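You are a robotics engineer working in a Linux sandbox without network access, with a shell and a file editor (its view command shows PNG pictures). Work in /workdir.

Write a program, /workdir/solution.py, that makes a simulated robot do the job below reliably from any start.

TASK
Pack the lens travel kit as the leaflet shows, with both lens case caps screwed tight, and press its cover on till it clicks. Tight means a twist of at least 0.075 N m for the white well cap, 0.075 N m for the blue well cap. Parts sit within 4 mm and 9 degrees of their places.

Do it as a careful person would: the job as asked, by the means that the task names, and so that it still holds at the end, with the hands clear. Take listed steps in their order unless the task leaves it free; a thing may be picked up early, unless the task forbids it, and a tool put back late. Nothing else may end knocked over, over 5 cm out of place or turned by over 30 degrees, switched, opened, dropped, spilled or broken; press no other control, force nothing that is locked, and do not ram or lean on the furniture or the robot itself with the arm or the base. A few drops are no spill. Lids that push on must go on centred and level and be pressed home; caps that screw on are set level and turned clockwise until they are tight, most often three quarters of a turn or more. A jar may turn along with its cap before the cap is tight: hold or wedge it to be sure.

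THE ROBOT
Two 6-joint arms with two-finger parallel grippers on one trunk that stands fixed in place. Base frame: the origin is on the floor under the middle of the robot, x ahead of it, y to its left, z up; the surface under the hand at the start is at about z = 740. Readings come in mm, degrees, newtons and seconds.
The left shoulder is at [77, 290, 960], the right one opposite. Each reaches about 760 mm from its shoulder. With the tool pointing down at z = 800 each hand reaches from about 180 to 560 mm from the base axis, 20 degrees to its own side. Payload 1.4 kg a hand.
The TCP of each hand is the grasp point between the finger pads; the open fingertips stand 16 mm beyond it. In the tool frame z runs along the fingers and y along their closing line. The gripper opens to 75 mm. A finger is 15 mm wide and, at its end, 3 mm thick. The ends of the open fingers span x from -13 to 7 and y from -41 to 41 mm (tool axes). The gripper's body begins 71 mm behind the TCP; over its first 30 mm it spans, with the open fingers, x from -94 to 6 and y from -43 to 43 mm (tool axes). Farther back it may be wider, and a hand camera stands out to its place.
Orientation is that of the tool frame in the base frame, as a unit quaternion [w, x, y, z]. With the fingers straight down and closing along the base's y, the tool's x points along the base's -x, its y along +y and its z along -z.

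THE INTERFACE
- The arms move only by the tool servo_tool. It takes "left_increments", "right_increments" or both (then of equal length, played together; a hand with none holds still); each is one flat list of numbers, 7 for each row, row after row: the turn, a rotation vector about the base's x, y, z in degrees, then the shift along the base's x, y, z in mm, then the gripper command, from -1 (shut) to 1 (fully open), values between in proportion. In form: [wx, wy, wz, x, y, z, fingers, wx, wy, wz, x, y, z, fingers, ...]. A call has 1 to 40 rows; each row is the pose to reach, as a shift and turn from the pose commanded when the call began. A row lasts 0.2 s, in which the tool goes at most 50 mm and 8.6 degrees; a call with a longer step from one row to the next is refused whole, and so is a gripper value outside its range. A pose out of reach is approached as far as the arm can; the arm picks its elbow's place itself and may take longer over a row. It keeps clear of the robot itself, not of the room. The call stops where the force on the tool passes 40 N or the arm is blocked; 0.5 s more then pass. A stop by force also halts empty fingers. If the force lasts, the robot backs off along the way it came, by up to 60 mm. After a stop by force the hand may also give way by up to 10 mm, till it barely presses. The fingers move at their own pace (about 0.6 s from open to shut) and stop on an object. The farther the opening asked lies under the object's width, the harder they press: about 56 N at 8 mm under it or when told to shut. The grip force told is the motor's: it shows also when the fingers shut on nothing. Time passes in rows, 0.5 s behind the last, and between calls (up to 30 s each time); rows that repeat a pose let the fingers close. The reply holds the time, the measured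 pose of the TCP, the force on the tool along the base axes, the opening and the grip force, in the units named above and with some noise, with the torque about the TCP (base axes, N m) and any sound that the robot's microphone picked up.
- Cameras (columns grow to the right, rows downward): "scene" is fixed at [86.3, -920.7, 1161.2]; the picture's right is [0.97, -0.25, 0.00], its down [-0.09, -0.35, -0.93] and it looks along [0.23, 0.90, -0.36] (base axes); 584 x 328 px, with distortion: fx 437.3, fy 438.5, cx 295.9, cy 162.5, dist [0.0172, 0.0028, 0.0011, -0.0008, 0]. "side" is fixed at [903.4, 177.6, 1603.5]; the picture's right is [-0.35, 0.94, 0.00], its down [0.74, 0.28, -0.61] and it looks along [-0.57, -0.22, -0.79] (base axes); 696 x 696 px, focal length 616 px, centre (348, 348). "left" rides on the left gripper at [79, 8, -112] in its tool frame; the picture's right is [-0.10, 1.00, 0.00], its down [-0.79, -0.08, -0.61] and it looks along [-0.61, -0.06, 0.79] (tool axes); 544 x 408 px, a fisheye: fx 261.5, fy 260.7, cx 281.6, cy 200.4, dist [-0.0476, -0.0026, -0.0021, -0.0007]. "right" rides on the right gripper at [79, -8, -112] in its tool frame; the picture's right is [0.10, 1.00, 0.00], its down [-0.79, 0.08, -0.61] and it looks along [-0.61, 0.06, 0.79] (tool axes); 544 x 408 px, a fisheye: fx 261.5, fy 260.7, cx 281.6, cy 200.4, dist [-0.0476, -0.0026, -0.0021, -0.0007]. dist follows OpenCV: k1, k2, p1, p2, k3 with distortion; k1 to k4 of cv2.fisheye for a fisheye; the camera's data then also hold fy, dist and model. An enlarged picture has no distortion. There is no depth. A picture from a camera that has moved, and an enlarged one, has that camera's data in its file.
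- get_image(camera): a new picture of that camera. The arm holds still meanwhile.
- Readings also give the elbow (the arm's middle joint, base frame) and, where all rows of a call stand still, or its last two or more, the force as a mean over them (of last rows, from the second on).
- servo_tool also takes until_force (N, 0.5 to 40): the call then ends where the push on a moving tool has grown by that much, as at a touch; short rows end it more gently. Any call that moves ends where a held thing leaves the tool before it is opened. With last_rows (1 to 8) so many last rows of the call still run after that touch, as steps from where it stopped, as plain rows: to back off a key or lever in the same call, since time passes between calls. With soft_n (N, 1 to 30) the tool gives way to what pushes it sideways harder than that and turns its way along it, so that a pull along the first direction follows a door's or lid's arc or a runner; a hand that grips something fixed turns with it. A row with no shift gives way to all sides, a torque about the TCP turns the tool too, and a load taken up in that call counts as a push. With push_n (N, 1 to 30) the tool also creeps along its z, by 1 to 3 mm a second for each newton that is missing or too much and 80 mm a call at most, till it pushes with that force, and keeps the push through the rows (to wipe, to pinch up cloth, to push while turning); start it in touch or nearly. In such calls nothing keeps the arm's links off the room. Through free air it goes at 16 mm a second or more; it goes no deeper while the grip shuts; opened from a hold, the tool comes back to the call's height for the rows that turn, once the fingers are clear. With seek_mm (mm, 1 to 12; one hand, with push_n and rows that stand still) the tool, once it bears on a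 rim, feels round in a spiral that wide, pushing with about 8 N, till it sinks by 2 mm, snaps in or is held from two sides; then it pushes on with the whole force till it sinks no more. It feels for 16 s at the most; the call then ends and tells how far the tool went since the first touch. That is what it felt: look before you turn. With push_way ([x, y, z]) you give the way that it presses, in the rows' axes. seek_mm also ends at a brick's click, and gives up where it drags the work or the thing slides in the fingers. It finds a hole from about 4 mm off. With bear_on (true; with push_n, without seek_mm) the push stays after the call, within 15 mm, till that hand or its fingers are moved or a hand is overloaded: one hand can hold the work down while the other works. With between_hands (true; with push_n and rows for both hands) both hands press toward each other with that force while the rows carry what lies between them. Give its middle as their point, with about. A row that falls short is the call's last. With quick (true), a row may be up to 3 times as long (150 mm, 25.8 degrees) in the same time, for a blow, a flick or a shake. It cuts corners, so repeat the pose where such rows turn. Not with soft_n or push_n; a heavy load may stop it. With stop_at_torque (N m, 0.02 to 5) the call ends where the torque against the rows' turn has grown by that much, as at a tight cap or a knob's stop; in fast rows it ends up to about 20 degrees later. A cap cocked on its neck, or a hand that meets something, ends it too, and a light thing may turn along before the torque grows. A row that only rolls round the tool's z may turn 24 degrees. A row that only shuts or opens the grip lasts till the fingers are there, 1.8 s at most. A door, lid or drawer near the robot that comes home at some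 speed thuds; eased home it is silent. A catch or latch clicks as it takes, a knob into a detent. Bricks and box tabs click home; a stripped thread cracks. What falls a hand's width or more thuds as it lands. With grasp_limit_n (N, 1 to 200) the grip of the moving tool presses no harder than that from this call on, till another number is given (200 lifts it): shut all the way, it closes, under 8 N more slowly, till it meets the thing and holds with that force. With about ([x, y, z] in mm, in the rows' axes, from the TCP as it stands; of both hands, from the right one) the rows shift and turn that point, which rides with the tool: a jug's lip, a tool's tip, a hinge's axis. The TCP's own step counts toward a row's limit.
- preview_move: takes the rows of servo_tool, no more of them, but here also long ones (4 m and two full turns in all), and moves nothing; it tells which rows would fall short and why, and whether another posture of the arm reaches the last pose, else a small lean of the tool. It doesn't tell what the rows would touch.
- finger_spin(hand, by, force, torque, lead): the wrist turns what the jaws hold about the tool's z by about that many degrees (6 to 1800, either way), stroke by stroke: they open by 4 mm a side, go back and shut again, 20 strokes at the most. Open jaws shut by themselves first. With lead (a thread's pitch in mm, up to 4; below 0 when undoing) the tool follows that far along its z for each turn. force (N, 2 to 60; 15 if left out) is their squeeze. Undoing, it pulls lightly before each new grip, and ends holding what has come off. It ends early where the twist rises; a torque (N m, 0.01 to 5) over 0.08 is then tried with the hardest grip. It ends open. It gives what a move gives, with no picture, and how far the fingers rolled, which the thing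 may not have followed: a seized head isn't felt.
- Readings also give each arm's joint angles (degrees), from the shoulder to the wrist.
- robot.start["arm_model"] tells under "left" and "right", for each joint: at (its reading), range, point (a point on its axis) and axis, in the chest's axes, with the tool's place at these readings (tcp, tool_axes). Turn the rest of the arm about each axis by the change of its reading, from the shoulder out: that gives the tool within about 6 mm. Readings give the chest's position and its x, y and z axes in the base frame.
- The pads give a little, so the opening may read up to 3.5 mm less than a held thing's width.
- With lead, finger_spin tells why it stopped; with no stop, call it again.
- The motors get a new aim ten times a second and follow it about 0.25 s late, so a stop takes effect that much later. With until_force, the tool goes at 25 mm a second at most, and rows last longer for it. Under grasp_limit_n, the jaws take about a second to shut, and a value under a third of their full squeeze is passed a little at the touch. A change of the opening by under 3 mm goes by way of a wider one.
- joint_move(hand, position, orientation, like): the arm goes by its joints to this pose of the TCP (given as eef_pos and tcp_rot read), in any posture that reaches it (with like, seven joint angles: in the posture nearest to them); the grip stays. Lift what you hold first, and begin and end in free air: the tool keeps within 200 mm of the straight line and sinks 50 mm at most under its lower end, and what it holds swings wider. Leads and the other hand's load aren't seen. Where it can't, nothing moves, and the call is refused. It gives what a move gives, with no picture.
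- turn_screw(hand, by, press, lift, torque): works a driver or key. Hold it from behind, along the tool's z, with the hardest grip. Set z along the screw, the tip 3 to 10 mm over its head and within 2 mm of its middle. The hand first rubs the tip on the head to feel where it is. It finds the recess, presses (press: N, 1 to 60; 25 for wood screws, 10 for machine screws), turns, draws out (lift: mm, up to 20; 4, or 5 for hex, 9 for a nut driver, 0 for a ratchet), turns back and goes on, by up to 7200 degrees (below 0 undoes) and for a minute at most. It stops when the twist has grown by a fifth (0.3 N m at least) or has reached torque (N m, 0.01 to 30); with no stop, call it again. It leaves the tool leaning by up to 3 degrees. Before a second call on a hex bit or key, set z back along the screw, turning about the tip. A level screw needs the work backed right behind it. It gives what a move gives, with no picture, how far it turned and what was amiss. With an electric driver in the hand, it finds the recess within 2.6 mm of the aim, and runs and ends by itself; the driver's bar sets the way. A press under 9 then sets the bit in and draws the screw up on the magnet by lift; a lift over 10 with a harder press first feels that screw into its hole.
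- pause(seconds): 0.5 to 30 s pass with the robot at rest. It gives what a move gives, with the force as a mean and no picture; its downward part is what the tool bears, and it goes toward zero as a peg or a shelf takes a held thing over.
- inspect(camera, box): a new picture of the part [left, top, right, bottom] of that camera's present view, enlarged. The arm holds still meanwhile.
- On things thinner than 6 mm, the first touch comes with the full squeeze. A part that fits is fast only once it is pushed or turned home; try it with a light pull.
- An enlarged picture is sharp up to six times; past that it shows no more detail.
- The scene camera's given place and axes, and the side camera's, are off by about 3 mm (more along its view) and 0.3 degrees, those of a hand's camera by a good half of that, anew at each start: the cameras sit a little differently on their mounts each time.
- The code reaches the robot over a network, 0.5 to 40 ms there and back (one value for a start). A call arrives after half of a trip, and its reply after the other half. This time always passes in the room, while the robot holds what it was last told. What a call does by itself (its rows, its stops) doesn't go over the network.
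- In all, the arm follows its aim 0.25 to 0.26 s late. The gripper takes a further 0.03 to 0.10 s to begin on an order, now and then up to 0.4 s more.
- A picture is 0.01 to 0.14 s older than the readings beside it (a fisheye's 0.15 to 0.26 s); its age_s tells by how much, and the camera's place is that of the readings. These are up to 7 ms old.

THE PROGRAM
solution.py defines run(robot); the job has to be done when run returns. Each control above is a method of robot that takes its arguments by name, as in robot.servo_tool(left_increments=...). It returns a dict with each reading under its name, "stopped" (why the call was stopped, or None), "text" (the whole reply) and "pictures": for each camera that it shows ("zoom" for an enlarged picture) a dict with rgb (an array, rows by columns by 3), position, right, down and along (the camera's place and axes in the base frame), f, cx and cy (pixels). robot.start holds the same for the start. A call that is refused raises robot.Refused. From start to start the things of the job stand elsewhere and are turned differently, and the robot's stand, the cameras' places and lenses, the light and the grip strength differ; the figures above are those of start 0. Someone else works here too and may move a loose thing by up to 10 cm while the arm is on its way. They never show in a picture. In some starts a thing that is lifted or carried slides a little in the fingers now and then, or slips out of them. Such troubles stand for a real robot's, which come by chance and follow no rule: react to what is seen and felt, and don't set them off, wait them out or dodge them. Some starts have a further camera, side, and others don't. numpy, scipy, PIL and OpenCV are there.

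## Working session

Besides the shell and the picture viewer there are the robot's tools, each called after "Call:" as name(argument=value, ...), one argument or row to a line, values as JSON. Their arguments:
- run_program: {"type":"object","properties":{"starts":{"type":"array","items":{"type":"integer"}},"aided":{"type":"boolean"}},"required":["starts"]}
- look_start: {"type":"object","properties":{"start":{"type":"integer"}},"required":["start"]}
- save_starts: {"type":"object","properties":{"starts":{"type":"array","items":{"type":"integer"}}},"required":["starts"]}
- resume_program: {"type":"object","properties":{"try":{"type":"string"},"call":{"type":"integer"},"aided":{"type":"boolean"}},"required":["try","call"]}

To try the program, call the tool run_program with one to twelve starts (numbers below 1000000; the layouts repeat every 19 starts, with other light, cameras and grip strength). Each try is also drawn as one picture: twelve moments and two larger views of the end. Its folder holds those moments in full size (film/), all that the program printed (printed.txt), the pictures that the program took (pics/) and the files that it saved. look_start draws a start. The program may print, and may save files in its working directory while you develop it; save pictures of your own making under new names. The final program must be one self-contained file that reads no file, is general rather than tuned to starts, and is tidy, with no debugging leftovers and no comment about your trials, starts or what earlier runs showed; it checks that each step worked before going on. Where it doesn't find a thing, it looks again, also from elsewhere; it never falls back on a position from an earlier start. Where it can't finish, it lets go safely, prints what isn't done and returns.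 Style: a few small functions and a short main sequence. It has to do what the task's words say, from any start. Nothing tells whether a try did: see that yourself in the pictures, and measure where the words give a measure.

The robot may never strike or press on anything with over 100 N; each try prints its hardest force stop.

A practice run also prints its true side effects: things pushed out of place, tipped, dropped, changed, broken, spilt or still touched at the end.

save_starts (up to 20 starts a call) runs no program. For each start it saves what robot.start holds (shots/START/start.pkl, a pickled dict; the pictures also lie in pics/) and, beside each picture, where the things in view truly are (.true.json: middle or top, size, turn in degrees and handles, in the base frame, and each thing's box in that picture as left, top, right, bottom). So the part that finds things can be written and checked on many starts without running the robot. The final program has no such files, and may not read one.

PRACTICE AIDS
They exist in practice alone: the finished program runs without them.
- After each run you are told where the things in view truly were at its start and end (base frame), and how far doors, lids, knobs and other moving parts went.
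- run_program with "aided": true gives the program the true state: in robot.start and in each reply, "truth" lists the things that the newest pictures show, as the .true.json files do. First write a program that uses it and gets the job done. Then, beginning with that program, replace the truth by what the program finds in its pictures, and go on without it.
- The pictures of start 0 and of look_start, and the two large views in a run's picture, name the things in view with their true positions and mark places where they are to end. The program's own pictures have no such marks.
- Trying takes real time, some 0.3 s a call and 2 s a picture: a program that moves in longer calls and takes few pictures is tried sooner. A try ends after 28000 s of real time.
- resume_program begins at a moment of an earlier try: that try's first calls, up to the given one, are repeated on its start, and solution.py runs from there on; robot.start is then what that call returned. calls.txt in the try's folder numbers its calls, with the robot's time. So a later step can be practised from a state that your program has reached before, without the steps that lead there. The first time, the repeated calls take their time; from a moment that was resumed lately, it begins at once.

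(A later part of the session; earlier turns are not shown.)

```bash
cd /workdir && cat src/p3_vision.py src/p4_hand.py
```

```text
# ---------------------------------------------------------------- seeing

class View:
    """An undistorted picture from a hand's camera, with the arm's readings at that time."""

    def __init__(self, hand, picture):
        self.hand, self.q, self.play, self.gap = hand, hand.q, hand.play, hand.gap
        self.raw, self.f = picture['rgb'], picture['f']
        self.centre = np.array([picture['cx'], picture['cy']]) - 0.5
        self.refresh()

    def refresh(self):
        """Takes over the hand's newest calibration and white balance."""
        self.tool = self.hand.pose_at(self.q, self.play)
        self.pose = self.tool @ self.hand.camera
        self.rgb = cv2.GaussianBlur(np.float32(self.raw / self.hand.white), (0, 0), 0.8)
        self.hide([])

    def project(self, points):
        c = apply(inv(self.pose), points)
        return np.float32(np.clip(c[..., :2] / np.maximum(c[..., 2:], 1), -9, 9) * self.f + self.centre)

    def rays(self, pixels):
        flat = (pixels - self.centre) / self.f
        return flat @ self.pose[:3, :2].T + self.pose[:3, 2]

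    def draw(self, image, points, value):
        cv2.fillConvexPoly(image, np.int32(cv2.convexHull(self.project(points)) * 8), value, shift=3)

    def hide(self, solids):
        """Marks where the fingers and these solids may be in the way."""
        self.free = np.ones(self.rgb.shape[:2], np.uint8)
        for points in [apply(self.tool, s) for s in finger_solids(self.gap)] + solids:
            if apply(inv(self.pose), points)[:, 2].min() > 5:
                self.draw(self.free, points, 0)
        self.free = cv2.erode(self.free, None, iterations=1 + int(self.f / 150), borderValue=0)


def sample(image, pixels, mode=cv2.INTER_LINEAR):
    flat = np.float32(pixels).reshape(len(pixels), -1, 2)
    values = cv2.remap(image, flat, None, mode, borderMode=cv2.BORDER_REPLICATE)
    return values.reshape(pixels.shape[:-1] + image.shape[2:])


def likeness(rgb, paint):
    """How well colours match a paint, from 0 to 1, and how much of its hue they hold."""
    hue, saturation, value = cv2.split(cv2.cvtColor(rgb, cv2.COLOR_RGB2HSV))
    off = abs((hue - HUES[paint] + 180) % 360 - 180)
    chroma = saturation * value
    return ramp(off, 22, 11) * ramp(saturation, 0.17, 0.33) * ramp(chroma, 0.02, 0.05), chroma * ramp(off, 50, 0)


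def outline(view, solids, T):
    """Points of the thing at pose T where one paint visibly ends, their normals in the picture, and that paint."""
    labels = np.zeros(view.free.shape, np.uint8)
    points, normals, owners = [], [], []
    for corners, paint in solids:
        view.draw(labels, apply(T, corners), PAINTS.index(paint))
        pixels = view.project(apply(T, corners))
        hull = cv2.convexHull(pixels, returnPoints=False)[:, 0]
        loop = np.r_[hull, hull[0]]
        sides = np.diff(pixels[loop], axis=0)
        run = np.r_[0, np.cumsum(norm(sides) + 1e-6)]
        count = int(np.clip(run[-1] / 3, 8, 120))
        along = (np.arange(count) + 0.5) * run[-1] / count
        points.append(np.array([np.interp(along, run, c) for c in corners[loop].T]).T)
        normals.append(unit(sides[np.searchsorted(run, along) - 1, ::-1]) * [1, -1])
        owners.append(np.full(count, PAINTS.index(paint)))
    points, normals, owners = map(np.concatenate, (points, normals, owners))
    pixels = view.project(apply(T, points))
    inner, outer = (sample(labels, pixels + d * normals, cv2.INTER_NEAREST) for d in (-1.2, 2))
    keep = (inner == owners) & (outer != inner) & (sample(view.free, pixels, cv2.INTER_NEAREST) > 0)
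    normals[outer > inner] *= -1
    return points[keep], normals[keep], np.maximum(inner, outer)[keep]


def edge_strength(view, pixels, normals, step, paint):
    """How strongly the paint ends at these pixels, going along the normals."""
    def colour(d):
        return sample(view.rgb, pixels + d * normals)
    if paint not in HUES:
        rise = colour(step).min(-1) - colour(-step).min(-1)
        return {'dark': rise, 'white': -rise, 'clear': abs(rise)}[paint]
    drop = likeness(colour(-step), paint)[1] - likeness(colour(step), paint)[1]
    return drop * likeness(colour(-step - 1.5), paint)[0] * (1 - likeness(colour(step + 3), paint)[0])


def trace(view, solids, T, reach):
    """Finds the edges within reach of the outline. Each gives a plane through the camera that its point lies on.

    Returns rows of: the point, the plane's normal and offset, a pixel's size there, and whether there is an edge.
    """
    points, normals, paints = outline(view, solids, T)
    rows = [np.zeros((0, 9))]
    for paint in set(paints):
        X, n = points[paints == paint], normals[paints == paint]
        pixels = view.project(apply(T, X))
        size = np.maximum(apply(inv(view.pose) @ T, X)[:, 2], 30) / view.f
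        half = np.maximum(reach / size, 2.5)[:, None, None]
        line = np.linspace(-1, 1, 25)
        strength = edge_strength(view, pixels[:, None] + half * line[:, None] * n[:, None], n[:, None],
                                 np.maximum(half / 12, 0.9), PAINTS[paint])
        best = np.clip((strength * (1 - 0.4 * line ** 2)).argmax(1), 1, 23)
        a, b, c = (strength[np.arange(len(X)), best + k] for k in (-1, 0, 1))
        peak = line[best] + np.clip((c - a) / np.maximum(4 * b - 2 * a - 2 * c, 1e-9), -1, 1) / 12
        edge = pixels + (peak * half.ravel())[:, None] * n
        plane = unit(np.cross(view.rays(edge), view.rays(edge + n[:, ::-1] * [1, -1])))
        found = b > max(0.012, (0.12 if PAINTS[paint] in HUES else 0.25) * np.percentile(b, 80))
        rows.append(np.c_[X, plane, plane @ view.pose[:3, 3], size, found])
    return np.vstack(rows)


Fit = collections.namedtuple('Fit', 'pose support count covariance')


def fit(views, solids, guess, spread, reach=5):
    """Moves a thing from its guessed pose, known to within spread, till its outline lies on the pictures' edges."""
    T, bias = guess, 0
    prior = np.diag(1 / np.r_[spread, 0.3] ** 2)
    for span in np.geomspace(reach, 0.7, 7):
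        rows = np.vstack([trace(view, solids, T, span) for view in views])
        X, plane, offset, size = np.split(rows[rows[:, 8] > 0, :8], [3, 6, 7], axis=1)
        if len(X) < 12:
            return Fit(guess, 0, 0, np.eye(6) * 1e4)
        noise = np.hypot(0.3 * size[:, 0], 0.06)
        for _ in range(4):
            P = apply(T, X)
            miss = (offset - bias * size)[:, 0] - (P * plane).sum(1)
            scale = noise * max(1, 2 * np.median(abs(miss) / noise))
            weight = min(1, 30 * len(views) / len(X)) / (scale + miss ** 2 / scale / 2) ** 2
            J = np.c_[np.radians(np.cross(P - T[:3, 3], plane)), plane, size]
            H = J.T * weight @ J + prior
            step = np.linalg.solve(H, J.T @ (weight * miss) + prior @ np.r_[change(T, guess), -bias])
            T, bias = changed(T, step[:6]), bias + step[6]
    count = int((abs(miss) < 3 * noise + 0.2).sum())
    return Fit(T, count / len(rows), count, np.linalg.inv(H)[:6, :6])


def match_kit(view, guess, reach, yaws, scales=(1,)):
    """The best match, and its score, of the kit's print within reach of the guess."""
    def grid(margin):
        x, y = np.meshgrid(np.arange(-101 - margin, 102 + margin, 2), np.arange(-71 - margin, 72 + margin, 2))
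        return np.dstack([x, y, 0 * x])

    def detail(image):
        return cv2.GaussianBlur(image, (0, 0), 1.2) - cv2.GaussianBlur(image, (0, 0), 5)

    pattern = np.ones((72, 102), np.float32)
    for corners, _ in KIT_PRINT:
        cv2.fillConvexPoly(pattern, cv2.convexHull(np.int32((corners[:, :2] + [101, 71]) * 4)), 0, shift=3)
    pattern, grey, field, matches = detail(pattern), view.rgb.min(-1), grid(reach), []
    for yaw, scale in itertools.product(yaws, scales):
        T = shift(*(scale - 1) * (guess - view.pose)[:3, 3]) @ guess @ turn(z=yaw)
        scores = cv2.matchTemplate(detail(sample(grey, view.project(apply(T, field)))), pattern, cv2.TM_CCOEFF_NORMED)
        _, score, _, (i, j) = cv2.minMaxLoc(scores)
        matches.append(Find(score, T @ shift(2 * i - reach, 2 * j - reach)))
    return surest(matches)


def paint_share(views, part, T):
    """The share of the part's painted faces, at pose T, that show that paint in these pictures."""
    matches = []
    for view in views:
        mask = np.zeros_like(view.free)
        for corners, paint in part.showing:
            view.draw(mask, apply(T, corners), int(paint == part.paint))
        colours = view.rgb[cv2.erode(mask, None) & view.free > 0]
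        if len(colours) and part.paint in HUES:
            matches.append(likeness(colours[None], part.paint)[0].mean())
        elif len(colours):
            grey, light = colours.min(1), np.percentile(colours, 80)
            lettered = ramp((grey < 0.6 * light).mean(), 0, 0.02)
            matches.append(lettered * ((grey > 0.5 * light) & (grey > 0.85 * colours.max(1))).mean())
    return np.mean(matches) if matches else 0


def ground_share(views, part, T):
    """The share of the ground about a part at pose T that is grey, or dark where it has to be a rack."""
    ring = apply(T, lathe((part.size[0] / 2 + 10, 12 * part.racked)))
    colours = np.vstack([sample(view.rgb, view.project(ring)) for view in views])
    light = colours.max(1)
    return np.mean((np.ptp(colours, axis=1) < 0.04 + 0.12 * light) & (light < (0.55 if part.racked else 9)))


def paint_spots(views, paint, height, middle, reach):
    """The places at this height, within reach of middle, where the pictures agree on a small patch of a paint."""
    x, y = np.meshgrid(*(np.arange(m - r, m + r, 2.5) for m, r in zip(middle, reach)))
    field, votes, voters = np.dstack([x, y, 0 * x + height]), 0, 0.3
    for view in views:
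        pixels = view.project(field)
        if paint in HUES:
            seen = sample(likeness(view.rgb, paint)[0], pixels)
            patch = cv2.GaussianBlur(seen, (0, 0), 2) - cv2.GaussianBlur(seen, (0, 0), 12)
        else:
            seen = cv2.medianBlur(sample(np.log(view.rgb.min(-1) + 0.02), pixels), 5)
            patch = cv2.morphologyEx(seen, cv2.MORPH_TOPHAT, np.ones((17, 17)))
            patch = cv2.GaussianBlur(ramp(patch, 0.05, 0.25), (0, 0), 3)
            patch -= cv2.GaussianBlur(patch, (0, 0), 8)
        weight = sample(view.free, pixels, cv2.INTER_NEAREST) * ramp(norm(field - view.pose[:3, 3]), 650, 300)
        votes, voters = votes + weight * patch, voters + weight
    score = votes / voters
    peaks = (score == cv2.dilate(score, np.ones((11, 11)))) & (score > 0.07)
    return field[peaks][np.argsort(-score[peaks])]


def views_of(views, point, count=4):
    """The nearest of the pictures that show this point."""
    showing = [view for view in views if sample(view.free, view.project([point]), cv2.INTER_NEAREST)[0]]
    return sorted(showing, key=lambda view: norm(view.pose[:3, 3] - point))[:count]


Find = collections.namedtuple('Find', 'score pose')


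def surest(finds):
    return max(finds, key=lambda find: find.score)


def stand(views, part, guess, reach=6):
    """Fits a part that rests on the table, a tray or a rack near the guess."""
    seen = fit(views, part.showing, guess, [0.3, 0.3, 0.01 if part.turns is ROUND else 15, reach, reach, 2], reach)
    return Find(seen.support, seen.pose)


def rate(views, part, T):
    """How well each picture by itself bears out the part's outline, paint and ground at about pose T."""
    fits = [fit([view], part.showing, T, [0.3, 0.3, 1, 1, 1, 0.5], 3) for view in views]
    support = sum(seen.count for seen in fits) / (10 + sum(seen.count / max(seen.support, 0.1) for seen in fits))
    paint = ramp(paint_share(views, part, T), 0.05, 0.25 if part.racked else 0.55)
    return Find(support * paint * ramp(ground_share(views, part, T), 0.15, 0.4), T)


def search(views, part, middle=(515, -30), reach=(350, 600)):
    """All the places where these pictures show such a part, the surest first."""
    level = TRAY + 2 if part.racked else (TABLE + TRAY) / 2
    yaws = (-90,) if part.turns is ROUND or part.racked else range(0, 360 // len(part.turns), 20)
    length, width, _ = np.ptp([corners for corners, paint in part.solids if paint == part.paint][0], axis=0)
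    slides = [x for x in range(-21, 22, 7) if abs(x) < (length - width) / 2 + 2]
    finds = []
    for spot in paint_spots(views, part.paint, level + part.core[2], middle, reach)[:14]:
        near = views_of(views, spot)
        guesses = [shift(*spot) @ turn(z=yaw) @ shift(*[x, 0, 0] - part.core) for yaw in yaws for x in slides]
        guesses.sort(key=lambda T: -sum(trace(view, part.showing, T, 4)[:, 8].sum() for view in near))
        best = surest(stand(near, part, T) for T in guesses[:4])
        if best.score > 0.2:
            finds.append(rate(near, part, stand(near, part, best.pose).pose))
    return sorted(finds, key=lambda find: -find.score)


# ---------------------------------------------------------------- moving

CRUISE = 905


class Hand:
    """One arm with its gripper and camera. Its poses are true ones, as far as the arm's errors are known."""

    def __init__(self, robot, side):
        self.robot, self.side, self.sign = robot, side, 1 if side == 'left' else -1
        self.base = np.array([60.0, 300 * self.sign, 960])
        self.errors, self.white = ERROR_MEAN, np.full(3, 170.0)
        self.q, self.play = np.zeros(6), 0
        self.note(robot.start)
        self.command, self.opening = self.reading, 75
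        self.lens = robot.start['pictures'][side]
        self.mount, self.pictures = inv(self.reading) @ camera_pose(self.lens), 0
        self.mount_error = np.eye(4)

    def note(self, reply):
        w, x, y, z = reply[self.side + '_tcp_rot']
        self.reading = pose(Rotation.from_quat([x, y, z, w]).as_matrix(), reply[self.side + '_eef_pos'])
        q = joints(self.base, self.reading)
        self.play = np.clip(self.play + (q[0] - self.q[0]) / 0.15, -1, 1)
        self.q, self.gap, self.reply, self.still = q, reply[self.side + '_finger_gap'], reply, False

    def pose_at(self, q, play):
        return true_pose(self.base, q, play, self.errors)

    @property
    def pose(self):
        return self.pose_at(self.q, self.play)

    @property
    def camera(self):
        return self.mount_error @ self.mount

    def reading_for(self, T):
        reading = T
        for _ in range(3):
            q = joints(self.base, reading)
            reading = T @ inv(self.pose_at(q, self.play)) @ forward(self.base, q)
        return reading

    def leeway(self, T):
        """By how many degrees the joints stay within their limits at pose T."""
        rough = leeway(joints(self.base, T))
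        return rough if rough < -8 or rough > 30 else leeway(joints(self.base, self.reading_for(T)))

    def eased(self, T):
        """T, with the tool leaning outwards as far as the arm needs to reach it."""
        swing = math.radians(joints(self.base, T)[0])
        leaning = (changed(T, [a * math.sin(swing), -a * math.cos(swing), 0, 0, 0, 0]) for a in range(0, 80, 2))
        return next((U for U in leaning if self.leeway(U) > 0), T)

    def send(self, commands, **options):
        """Plays these commanded poses; tells why the arm stopped, if it did."""
        for i in range(0, len(commands), 40):
            rows = [[*change(self.command, T), self.opening / 37.5 - 1] for T in commands[i:i + 40]]
            self.note(self.robot.servo_tool(**{self.side + '_increments': np.ravel(rows).tolist()}, **options))
            if self.reply['stopped'] or 'out of reach' in self.reply['text']:
                self.command = self.reading
                return self.reply['stopped'] or 'out of reach'
            self.command = commands[i:i + 40][-1]
        return None

    def path(self, commands, step):
        """Rows that lead straight through these commanded poses, with the wrist turning the way that it can."""
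        rows = []
        for A, B in zip([self.command] + commands, commands):
            qa, qb = joints(self.base, A), joints(self.base, B)
            d = abs(qb - qa)
            turning = np.hypot(d[0] + d[5], abs((qb - qa)[1:4].sum()) + d[4])
            count = math.ceil(max(norm(change(A, B)[3:]) / step, turning / 8.3, 1e-6))
            for t in np.arange(1, count + 1) / count:
                rows.append(pose(forward(self.base, qa + t * (qb - qa))[:3, :3], (A + t * (B - A))[:3, 3]))
        return rows

    def move(self, *poses, step=35):
        why = self.send(self.path([self.reading_for(self.eased(T)) for T in poses], step))
        if why:
            raise Trouble(f'the {self.side} arm was stopped: {why}')

    def fly(self, T, height=CRUISE):
        """Goes up and across, to above T."""
        self.move(*(shift(z=max(0, height - end[2, 3])) @ end for end in (self.pose, T)), step=45)

    def settle(self, T):
        """Comes down to T and makes up for the joints' friction."""
        aim = shift(z=-2.5) @ T
        for _ in range(4):
            self.move(aim, step=10)
            miss = (T - self.pose)[:3, 3]
            print('     settle', miss)  #D
            if norm(miss) < 1.6:
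                return
            if norm(miss) > 7:
                raise Trouble(f'something is in the way of the {self.side} hand')
            aim = shift(*0.8 * miss) @ aim

    def grip(self, opening, force=200):
        self.opening = float(np.clip(opening, 0, 75))
        self.send([self.command] * 2, grasp_limit_n=force)

    def look(self, points=None):
        """A picture of the room about these points, or a wide one."""
        box = [110, 40, 454, 70]
        if points is not None:
            c = apply(inv(self.pose @ self.camera), points).reshape(-1, 3)
            flat = np.clip(c[:, :2] / np.maximum(c[:, 2:], 1), -1.6, 1.6)
            middle, half = (flat.min(0) + flat.max(0)) / 2, np.clip(np.ptp(flat, axis=0).max() / 2, 0.18, 1.1)
            (left, top), (right, bottom) = fisheye(self.lens, middle + [[-half, 0], [half, 0]])
            row, left = int(np.clip((top + bottom) / 2, 10, 398)), int(np.clip(left, 0, 500))
            box = [left, row - 10, int(np.clip(right, left + 40, 544)), row + 10]
        if not self.still:
            time.sleep(0.5)
            self.still = True
        picture = self.robot.inspect(camera=self.side, box=box)['pictures']['zoom']
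        self.pictures += 1
        self.mount = changed(self.mount, change(self.mount, inv(self.reading) @ camera_pose(picture)) / self.pictures)
        self.q = joints(self.base, camera_pose(picture) @ inv(self.mount))
        return View(self, picture)

    def sight_fingers(self, views):
        """Learns how the camera sits on the gripper, from pictures that show the open fingers."""
        for view in views:
            view.pose = self.mount
            view.free[:] = 0
            view.free[:int(view.project([6, 0, -22])[1])] = 1
        fingers = [(solid, 'dark') for solid in finger_solids(75)]
        self.mount_error = inv(fit(views, fingers, np.eye(4), [0.01, 0.01, 0.01, 1.5, 1.5, 2]).pose)


def camera_pose(picture):
    axes = np.array([picture['right'], picture['down'], picture['along']]).T
    return pose(Rotation.from_matrix(axes).as_matrix(), picture['position'])


def fisheye(lens, flat):
    """The pixels that a fisheye lens gives to points on the plane at unit depth."""
    angle = np.arctan(norm(flat))[:, None]
    bent = angle * (1 + angle ** [2, 4, 6, 8] @ np.array(lens['dist']))[:, None]
    return unit(flat) * bent * [lens['f'], lens['fy']] + [lens['cx'], lens['cy']]


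class Kit:
    """The kit's base. Each sight of it tells where it is and refines the arms' errors, by a Kalman filter."""

    def __init__(self, hands, T):
        self.hands = hands
        self.state = np.r_[ERROR_MEAN, ERROR_MEAN, T[:2, 3], heading(T)]
        self.covariance = np.diag(np.r_[ERROR_SPREAD, ERROR_SPREAD, 50, 50, 20] ** 2)

    @staticmethod
    def pose_of(state):
        return shift(state[-3], state[-2], PLATE) @ turn(z=state[-1])

    @property
    def pose(self):
        return self.pose_of(self.state)

    def corners(self):
        return apply(self.pose, block((215, 155, 0)))

    def sight(self, view):
        """The kit's pose as this picture shows it, or None."""
        seen = fit([view], KIT_PRINT, self.pose, [3, 3, 3, 20, 20, 20], reach=3)
        if seen.support < 0.7:
            guess = match_kit(view, self.pose, 40, (-6, -3, 0, 3, 6), (0.94, 1, 1.06))[1]
            seen = max(seen, fit([view], KIT_PRINT, guess, [5, 5, 5, 30, 30, 30]), key=lambda f: f.count)
        if seen.support < 0.6 or seen.count < 120:
            return None
        self.update(view, seen)
        before = view.pose
        view.pose = self.pose @ inv(seen.pose) @ before
        view.tool = view.pose @ inv(view.hand.camera)
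        return seen

    def whiteness(self, view):
        """The colour of the white top in a picture that has sighted the kit."""
        spots = apply(self.pose, [[x, y, 0] for x in (-98, -54, -5, 70, 98) for y in (-26, -6, 28, 68)])
        return np.percentile(sample(view.raw, view.project(spots)), 70, axis=0)

    def update(self, view, seen):
        hand, in_tool = view.hand, inv(view.tool) @ seen.pose
        first = 23 * self.hands.index(hand)

        def miss(state):
            return change(self.pose_of(state), true_pose(hand.base, view.q, view.play, state[first:first + 23]) @ in_tool)

        now = miss(self.state)
        H = np.zeros((6, len(self.state)))
        for i in [*range(first, first + 23), -3, -2, -1]:
            H[:, i] = (now - miss(self.state + 0.01 * np.eye(len(self.state))[i])) / 0.01
        noise = seen.covariance + np.diag(np.repeat([0.08, 0.4], 3) ** 2 + (0.02 * now) ** 2)
        if now @ np.linalg.solve(H @ self.covariance @ H.T + noise, now) > 25:
            self.covariance[-3:, -3:] += np.diag(now[[3, 4, 2]] ** 2 + 1) * 10
        gain = self.covariance @ H.T @ np.linalg.inv(H @ self.covariance @ H.T + noise)
        self.state, self.covariance = self.state + gain @ now, self.covariance - gain @ H @ self.covariance
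        for hand, errors in zip(self.hands, self.state[:46].reshape(2, 23)):
            hand.errors = errors
```

```bash
cd /workdir && cat src/p5_bench.py src/p6_plan.py src/p7_skills.py; cat e9.py; cat build.sh rec.py
```

```text
# ---------------------------------------------------------------- the bench

# Places to look from: x, y, z, and the tool's roll, outward lean and turn.
STATIONS = {'right': [(450, -250, 950, 0, 25, -10), (560, -380, 950, 0, 38, 10), (450, -480, 950, -10, 25, 40),
                      (270, -480, 950, 0, 0, -20), (270, -280, 950, 0, 5, 25), (290, -70, 950, 0, 0, -20),
                      (450, -50, 950, 10, 28, 20)],
            'left': [(420, 80, 950, -10, 25, -20), (520, 260, 950, 0, 30, 10), (440, 400, 950, 10, 20, -35),
                     (300, 400, 950, 0, 0, -20), (290, 140, 950, 0, 0, 25)]}
KIT_STATIONS = [(-90, 60, 900, 0, 0, -40), (-20, 20, 900, -12, 30, -80), (-30, 0, 885, 12, 20, 30), (-40, 20, 885, 0, 10, 85)]


def station(hand, x, y, z, roll, outward, spin):
    return shift(x, y, z) @ turn(z=bearing([x, y, z] - hand.base)) @ turn(roll, -outward) @ turn(z=spin) @ DOWN


class Bench:
    """The two hands, and what they have seen on the table."""

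    def __init__(self, robot):
        self.hands = [Hand(robot, 'right'), Hand(robot, 'left')]
        self.parts, self.spares, self.kit = leaflet_parts(), spare_parts(), None

    def visit(self, hand, stations):
        for place in stations:
            hand.move(station(hand, *place))
            yield hand.look()

    def park(self, hand):
        """Takes a hand out of the way, to where its camera overlooks the kit."""
        x, y = self.kit.pose[:2, 3] if self.kit else (430, 30)
        place = np.array([300, y + 330 * hand.sign, CRUISE])
        spin = np.clip(bearing([x, y, 0] - place) - bearing(place - hand.base), -75, 75)
        hand.fly(station(hand, *place, 0, 0, spin) @ turn(y=-35))

    def find_kit(self):
        self.park(self.hands[1])
        for view in self.visit(self.hands[0], [(420, -20, 950, 10, 25, 20), (350, 0, 960, 0, 15, 0), (450, 0, 970, 0, 35, 0)]):
            score, T = match_kit(view, shift(430, 30, PLATE), 200, range(0, 360, 5))
            if score > 0.4:
                return T
        raise Trouble("the kit's base is not in sight")

    def calibrate(self, hand):
        """Learns the errors of an arm and its camera by looking at the kit from several sides."""
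        x, y = self.kit.pose[:2, 3]
        stations = [(x + dx, y + dy * hand.sign, *rest) for dx, dy, *rest in KIT_STATIONS]
        wide, close = zip(*((view, hand.look(self.kit.corners())) for view in self.visit(hand, stations)))
        hand.sight_fingers(wide)
        for view in close:
            view.refresh()
            if self.kit.sight(view):
                hand.white = self.kit.whiteness(view)

    def survey(self):
        self.kit = Kit(self.hands, self.find_kit())
        views = []
        for hand in self.hands:
            self.calibrate(hand)
            views += self.visit(hand, STATIONS[hand.side])
            self.park(hand)
        for view in views:
            view.refresh()
        self.views = views  #D
        self.identify(views, self.parts + self.spares)

    def identify(self, views, parts, *region):
        """Gives each of these parts the surest place in the pictures that no other part has taken."""
        finds = {}
        for part in sorted(parts, key=lambda part: -part.size.max()):
            if part.name not in finds:
                finds[part.name] = search(views, part, *region)
            part.score, part.pose = next(((score, T) for score, T in finds[part.name] if score > 0.35 and self.vacant(part, T)), (0, None))
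        self.finds = finds  #D

    def others(self, part):
        return [other for other in self.parts + self.spares if other is not part and other.pose is not None]

    def vacant(self, part, T):
        taken = [(other.pose, other.size + 30 * (part.racked and other.racked)) for other in self.others(part)]
        taken.append((self.kit.pose, KIT_SIZE))
        return all(np.any(abs(apply(inv(U) @ T, part.core)[:2]) > size[:2] / 2 + 4) for U, size in taken)

    def other_hand(self, hand):
        return self.hands[hand is self.hands[0]]

    def look_at(self, hand, part, T, screens=()):
        """A close picture of a part at about pose T."""
        view = hand.look(apply(T, np.vstack([corners for corners, _ in part.solids]))[:, None] + block((20, 20, -10), (20, 20, 10)))
        nearer = [other for other in self.others(part) if norm((other.pose - view.pose)[:2, 3]) < norm((T - view.pose)[:2, 3])
                  and other.solids is not CASE]
        view.hide([hull for other in nearer for hull in other.hulls(other.pose)] + list(screens))
        return view

    def sight_kit(self, hand, screens=()):
        """Looks at the kit; gives what sets the hand's camera right by it, or None."""
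        view = hand.look(self.kit.corners())
        view.hide([hull for other in self.others(None) for hull in other.hulls(other.pose)] + list(screens))
        seen = self.kit.sight(view)
        print('     kit', hand.side, seen and (round(seen.support, 2), seen.count), self.kit.state[-3:], change(hand.pose, view.tool))  #D
        return view.tool @ inv(hand.pose) if seen else None

    def lay_out(self):
        """The tool rack tells where its tray's rim is, and roughly where the leaflet stands behind it."""
        mirror, tube, wand = (part.pose[:3, 3] for part in self.parts if part.name in ('mirror', 'tweezers tube', 'wand'))
        self.tray = shift(*tube[:2]) @ turn(z=bearing(mirror - wand) - 90) @ shift(-40, 13)
        rims = [(5, 240, -158, 0), (5, 240, 158, 0), (320, 5, 0, -118), (320, 5, 0, 118)]
        self.fixtures = [apply(self.tray, block((w, d, TRAY + 6), x=x, y=y)) for w, d, x, y in rims]
        self.fixtures.append(apply(self.tray, block((40, 220, TRAY + 14), x=40)))
        self.fixtures.append(np.array([[tube[0] + x, tube[1] + y, z] for y in (75, 550)
                                       for x, z in ((125, TABLE), (300, TABLE + 280))]))

    def obstacles(self, part):
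        hulls = [hull for other in self.others(part) for hull in other.hulls(other.pose)]
        return hulls + self.fixtures + [apply(self.kit.pose, block((*KIT_SIZE[:2], -3))), block((4000, 4000, TABLE - 2))]


# ---------------------------------------------------------------- choosing a grip

Grip = collections.namedtuple('Grip', 'hand tool width')
TILTS = (-30, -20, -10, 0, 10, 20, 28, 35, 42, 48, 54, 59, 63, 67, 71, 75)


def tool_on_part(x, tips, azimuth, tilt):
    """The tool's pose on a part: pads on the upright line through x, the lowest fingertip corner at height tips."""
    bite = 6 if tilt < 65 else 2
    height = tips + bite * math.cos(math.radians(tilt)) + 6.5 * abs(math.sin(math.radians(tilt)))
    return shift(x, 0, height) @ turn(z=azimuth) @ turn(y=-tilt) @ DOWN @ shift(0.5, 0, bite - 16)


class Planner:
    """Weighs the grips on one part by how well the arms reach them and how clear they stay of other things."""

    def __init__(self, bench, part):
        self.bench, self.part = bench, part
        around = np.radians(np.r_[np.arange(0, 360, 7.5) + heading(bench.kit.pose), np.arange(0, 360, 90) + heading(bench.tray)])
        self.ways = np.array([[math.cos(a) * math.cos(b), math.sin(a) * math.cos(b), math.sin(b)]
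                              for a in around for b in np.radians([0, 10, 20, 32, 45, 60, 75, 90])])
        self.extents = np.array([(hull @ self.ways.T).max(0) for hull in bench.obstacles(part)])

    def clearances(self, hulls):
        """How far these solids stay from each obstacle, if they come from above."""
        nearest = (np.array(hulls) @ self.ways.T).min(1)
        return (nearest[:, None] - self.extents).max(2).min(0)

    def cost(self, hand, T, gap):
        room = hand.leeway(T)
        if room < 0 or hand.leeway(shift(z=30) @ T) < 0:
            return np.inf
        clear = self.clearances(apply(T, finger_solids(gap) + GRIPPER))
        return 4 * math.exp(-room / 6) + 10 * np.exp(-clear / 2.5).sum()

    def costs(self, T, slack):
        """The cost of each grip, by hand, kind, tilt and azimuth, on the part at pose T."""
        table = np.full((2, len(self.part.grips), len(TILTS), len(ROUND)), np.inf)
        for index in np.ndindex(table.shape):
            azimuths = self.part.grips[index[1]][3]
            if ROUND[index[3]] in azimuths:
                hand, tool, width = self.grip(index)
                table[index] = self.cost(hand, T @ tool, width + slack) + (TILTS[index[2]] / 35) ** 2 + (azimuths is EDGE)
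        return table

    def grip(self, index):
        x, tips, width, _ = self.part.grips[index[1]]
        return Grip(self.bench.hands[index[0]], tool_on_part(x, tips, ROUND[index[3]], TILTS[index[2]]), width)

    def cheapest(self, picks, places, turns):
        """The cost and the grip of the best way from one pose to another, and the turn that the part arrives in."""
        total = np.array([picks + np.roll(places, -angle // 15, axis=-1) for angle in turns])
        which, *index = np.unravel_index(total.argmin(), total.shape)
        self.index = index  #D
        return total.min(), self.grip(index), turns[which]

    def opening(self, grip, T):
        """The jaws' opening, at tool pose T, that leaves the most room to both the part and its neighbours."""
        def crowding(slack):
            clear = self.clearances(apply(T, finger_solids(grip.width + slack)))
            return np.exp(-np.r_[clear, slack / 2] / 2.5).sum()
        return grip.width + min(range(6, 20, 2), key=crowding)


# ---------------------------------------------------------------- handling a part

def pick(bench, part, grip, opening):
    """Takes a part after a close look; gives its pose in the tool's frame."""
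    hand, views = grip.hand, []
    hand.opening = opening
    for approach in (hand.fly, hand.move):
        approach(shift(z=42) @ part.pose @ grip.tool)
        views.append(bench.look_at(hand, part, part.pose))
        found = stand(views, part, part.pose, 8)
        print('     pre %.2f' % found.score, change(part.pose, found.pose), 'z %.1f' % found.pose[2, 3])  #D
        if found.score < 0.5:
            raise Trouble('it is not where it was')
        part.pose = found.pose
    hand.move(shift(z=22) @ part.pose @ grip.tool)
    hand.settle(part.pose @ grip.tool)
    hand.grip(0)
    print('     gap', hand.gap, hand.reply[hand.side + '_grasp_force'])  #D
    if hand.gap < grip.width - 4:
        raise Trouble('the fingers missed it')
    held = inv(hand.pose) @ part.pose
    hand.move(shift(z=25) @ hand.pose, step=8)
    part.pose, part.showing = None, part.solids
    return held


def sight_held(bench, hand, part, held, watchers):
    """Measures the held part against the kit; gives its pose in the tool's frame."""
    views = []
    for watcher in watchers:
        screens = [] if watcher is hand else list(apply(hand.pose, finger_solids(hand.gap) + GRIPPER))
        setting = bench.sight_kit(watcher, screens + part.hulls(hand.pose @ held))
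        view = bench.look_at(watcher, part, hand.pose @ held, screens)
        view.pose = inv(bench.kit.pose) @ (np.eye(4) if setting is None else setting) @ view.pose
        views.append(view)
    guess = inv(bench.kit.pose) @ hand.pose @ held
    seen = fit(views, part.solids, guess, [3, 3, 0.01 if part.turns is ROUND else 3, 3, 3, 2], 5)
    print('     held %.2f' % seen.support, change(guess, seen.pose), np.sqrt(np.diag(seen.covariance)))  #D
    if seen.support < 0.5:
        raise Trouble('it is not in the fingers as it should be')
    return inv(hand.pose) @ bench.kit.pose @ seen.pose


def peck(hand, T, depth, tries=6):
    """Lowers the tool to T, and lifts it again, till the part sinks in there by some of this depth."""
    offset = np.zeros(2)
    for _ in range(tries):
        hand.move(shift(*offset, 8) @ T, shift(*offset, -9) @ T, step=3)
        miss = (T - hand.pose)[:3, 3]
        print('     peck', offset, change(T, hand.pose))  #D
        if miss[2] > min(4, 0.6 * depth):
            return shift(*offset) @ T
        offset = np.clip(offset + 0.6 * miss[:2], -3, 3)
    hand.move(shift(z=12) @ T, step=6)
    return None


def insert(bench, hand, part, held, seat):
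    depth = -seat[2, 3] if seat[2, 3] < 0 else 9
    mouth = shift(z=depth) @ seat
    hand.fly(bench.kit.pose @ mouth @ inv(held), 945 if part.solids is HANDLE else CRUISE)
    held = sight_held(bench, hand, part, held, [hand])
    hand.move(*(shift(z=z) @ bench.kit.pose @ mouth @ inv(held) for z in (25, 8)), step=20)
    for _ in range(3):
        held = sight_held(bench, hand, part, held, [hand, bench.other_hand(hand)])
        entered = peck(hand, bench.kit.pose @ mouth @ inv(held), depth)
        if entered is not None:
            hand.move(shift(z=-depth - 7) @ entered, step=4)
            print('     home', change(bench.kit.pose @ seat, hand.pose @ held))  #D
            return held
    raise Trouble('it would not go in')


def let_go(hand, opening):
    hand.grip(opening)
    hand.move(shift(z=40) @ hand.pose, step=10)
def run(robot):
    b=Bench(robot);b.survey();b.lay_out();last=None
    for p in b.parts:
        if p.name not in('mirror','wipes','wand','cleaner bottle','cover'): continue
        P=Planner(b,p);c,g,a=P.cheapest(P.costs(p.pose,12),P.costs(b.kit.pose@p.seat,5),p.turns);h=g.hand;seat=p.seat@turn(z=a)
        print('==',p.name,robot.n,h.side,'cost %.1f'%c,'kind',P.index[1],'tilt',TILTS[P.index[2]],'t',h.reply['time'])
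        if last and last is not h: b.park(last)
        last=h
        try: held=pick(b,p,g,P.opening(g,p.pose@g.tool))
        except Trouble as e:
            print('TROUBLE',e);let_go(h,g.width+10);continue
        try: held=insert(b,h,p,held,seat)
        except Trouble as e:
            print('TROUBLE',e);h.move(b.kit.pose@shift(z=-3-min(seat[2,3],0))@seat@inv(held),step=4)
        if p.name=='cover':
            for k in range(5):
                h.send(h.path([shift(z=-5)@h.command],3));print('  press',robot.n,change(b.kit.pose@seat,h.pose@held),h.reply[h.side+'_force'])
                if 'click' in h.reply['text']: break
        let_go(h,P.opening(g,h.pose))
        p.pose=b.kit.pose@seat;p.showing=sunk(p.solids,-seat[2,3])
        s=b.sight_kit(h);v=b.look_at(h,p,p.pose)
        if s is not None: v.pose=s@v.pose
        f=fit([v],p.showing,b.kit.pose@seat,[2,2,2,.5,.5,3],4);print('  check %.2f'%f.support,change(b.kit.pose@seat,f.pose))
        p.seat=seat;p.packed=True
        for o in b.parts:
            if o.packed: o.pose=b.kit.pose@o.seat
    b.park(last)
    for h in b.hands: b.sight_kit(h)
#!/bin/bash
# build.sh files... -> development build; build.sh -> final
cd /workdir
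if [ -n "$1" ]; then cat src/p[0-9]_*.py "$@" > solution.py; else cat src/p[0-9]_*.py | grep -v '#D$' > solution.py; fi
python3 -m py_compile solution.py


import pickle, traceback, time
np.set_printoptions(precision=2,suppress=True,linewidth=170)
class Rec:
    def __init__(s,robot):
        s.r=robot; s.start=robot.start; s.Refused=robot.Refused; s.n=0; s.files=0; s.log=[('start',{},s.pack(robot.start))]
    def pack(s,r):
        return {a:({c:{d:(cv2.imencode('.png',e)[1] if d=='rgb' else e) for d,e in p.items()} for c,p in b.items()} if a=='pictures' else b) for a,b in r.items()}
    def flush(s):
        pickle.dump(s.log,open('log%02d.pkl'%s.files,'wb')); s.files+=1; s.log=[]
    def __getattr__(s,name):
        def call(**k):
            r=getattr(s.r,name)(**k); s.n+=1
            s.log.append((name,k,s.pack(r)))
            if len(s.log)>=100: s.flush()
            extra=[l for l in r['text'].split('\n') if not l.startswith(('time','left_','right_','chest','left joints allow','right joints allow'))]
            if extra and name not in('inspect','get_image'): print('   TEXT',s.n,name,extra)
            return r
        return call
_run=run
def run(robot):
    global REC
    REC=robot=Rec(robot);t0=time.time();err=''
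    try: _run(robot)
    except Exception: err=traceback.format_exc()[-700:]
    robot.flush()
    print(err+'\n'*3000+'calls %d real %.0f cpu %.0f'%(robot.n,time.time()-t0,time.process_time()),err[-80:])
```

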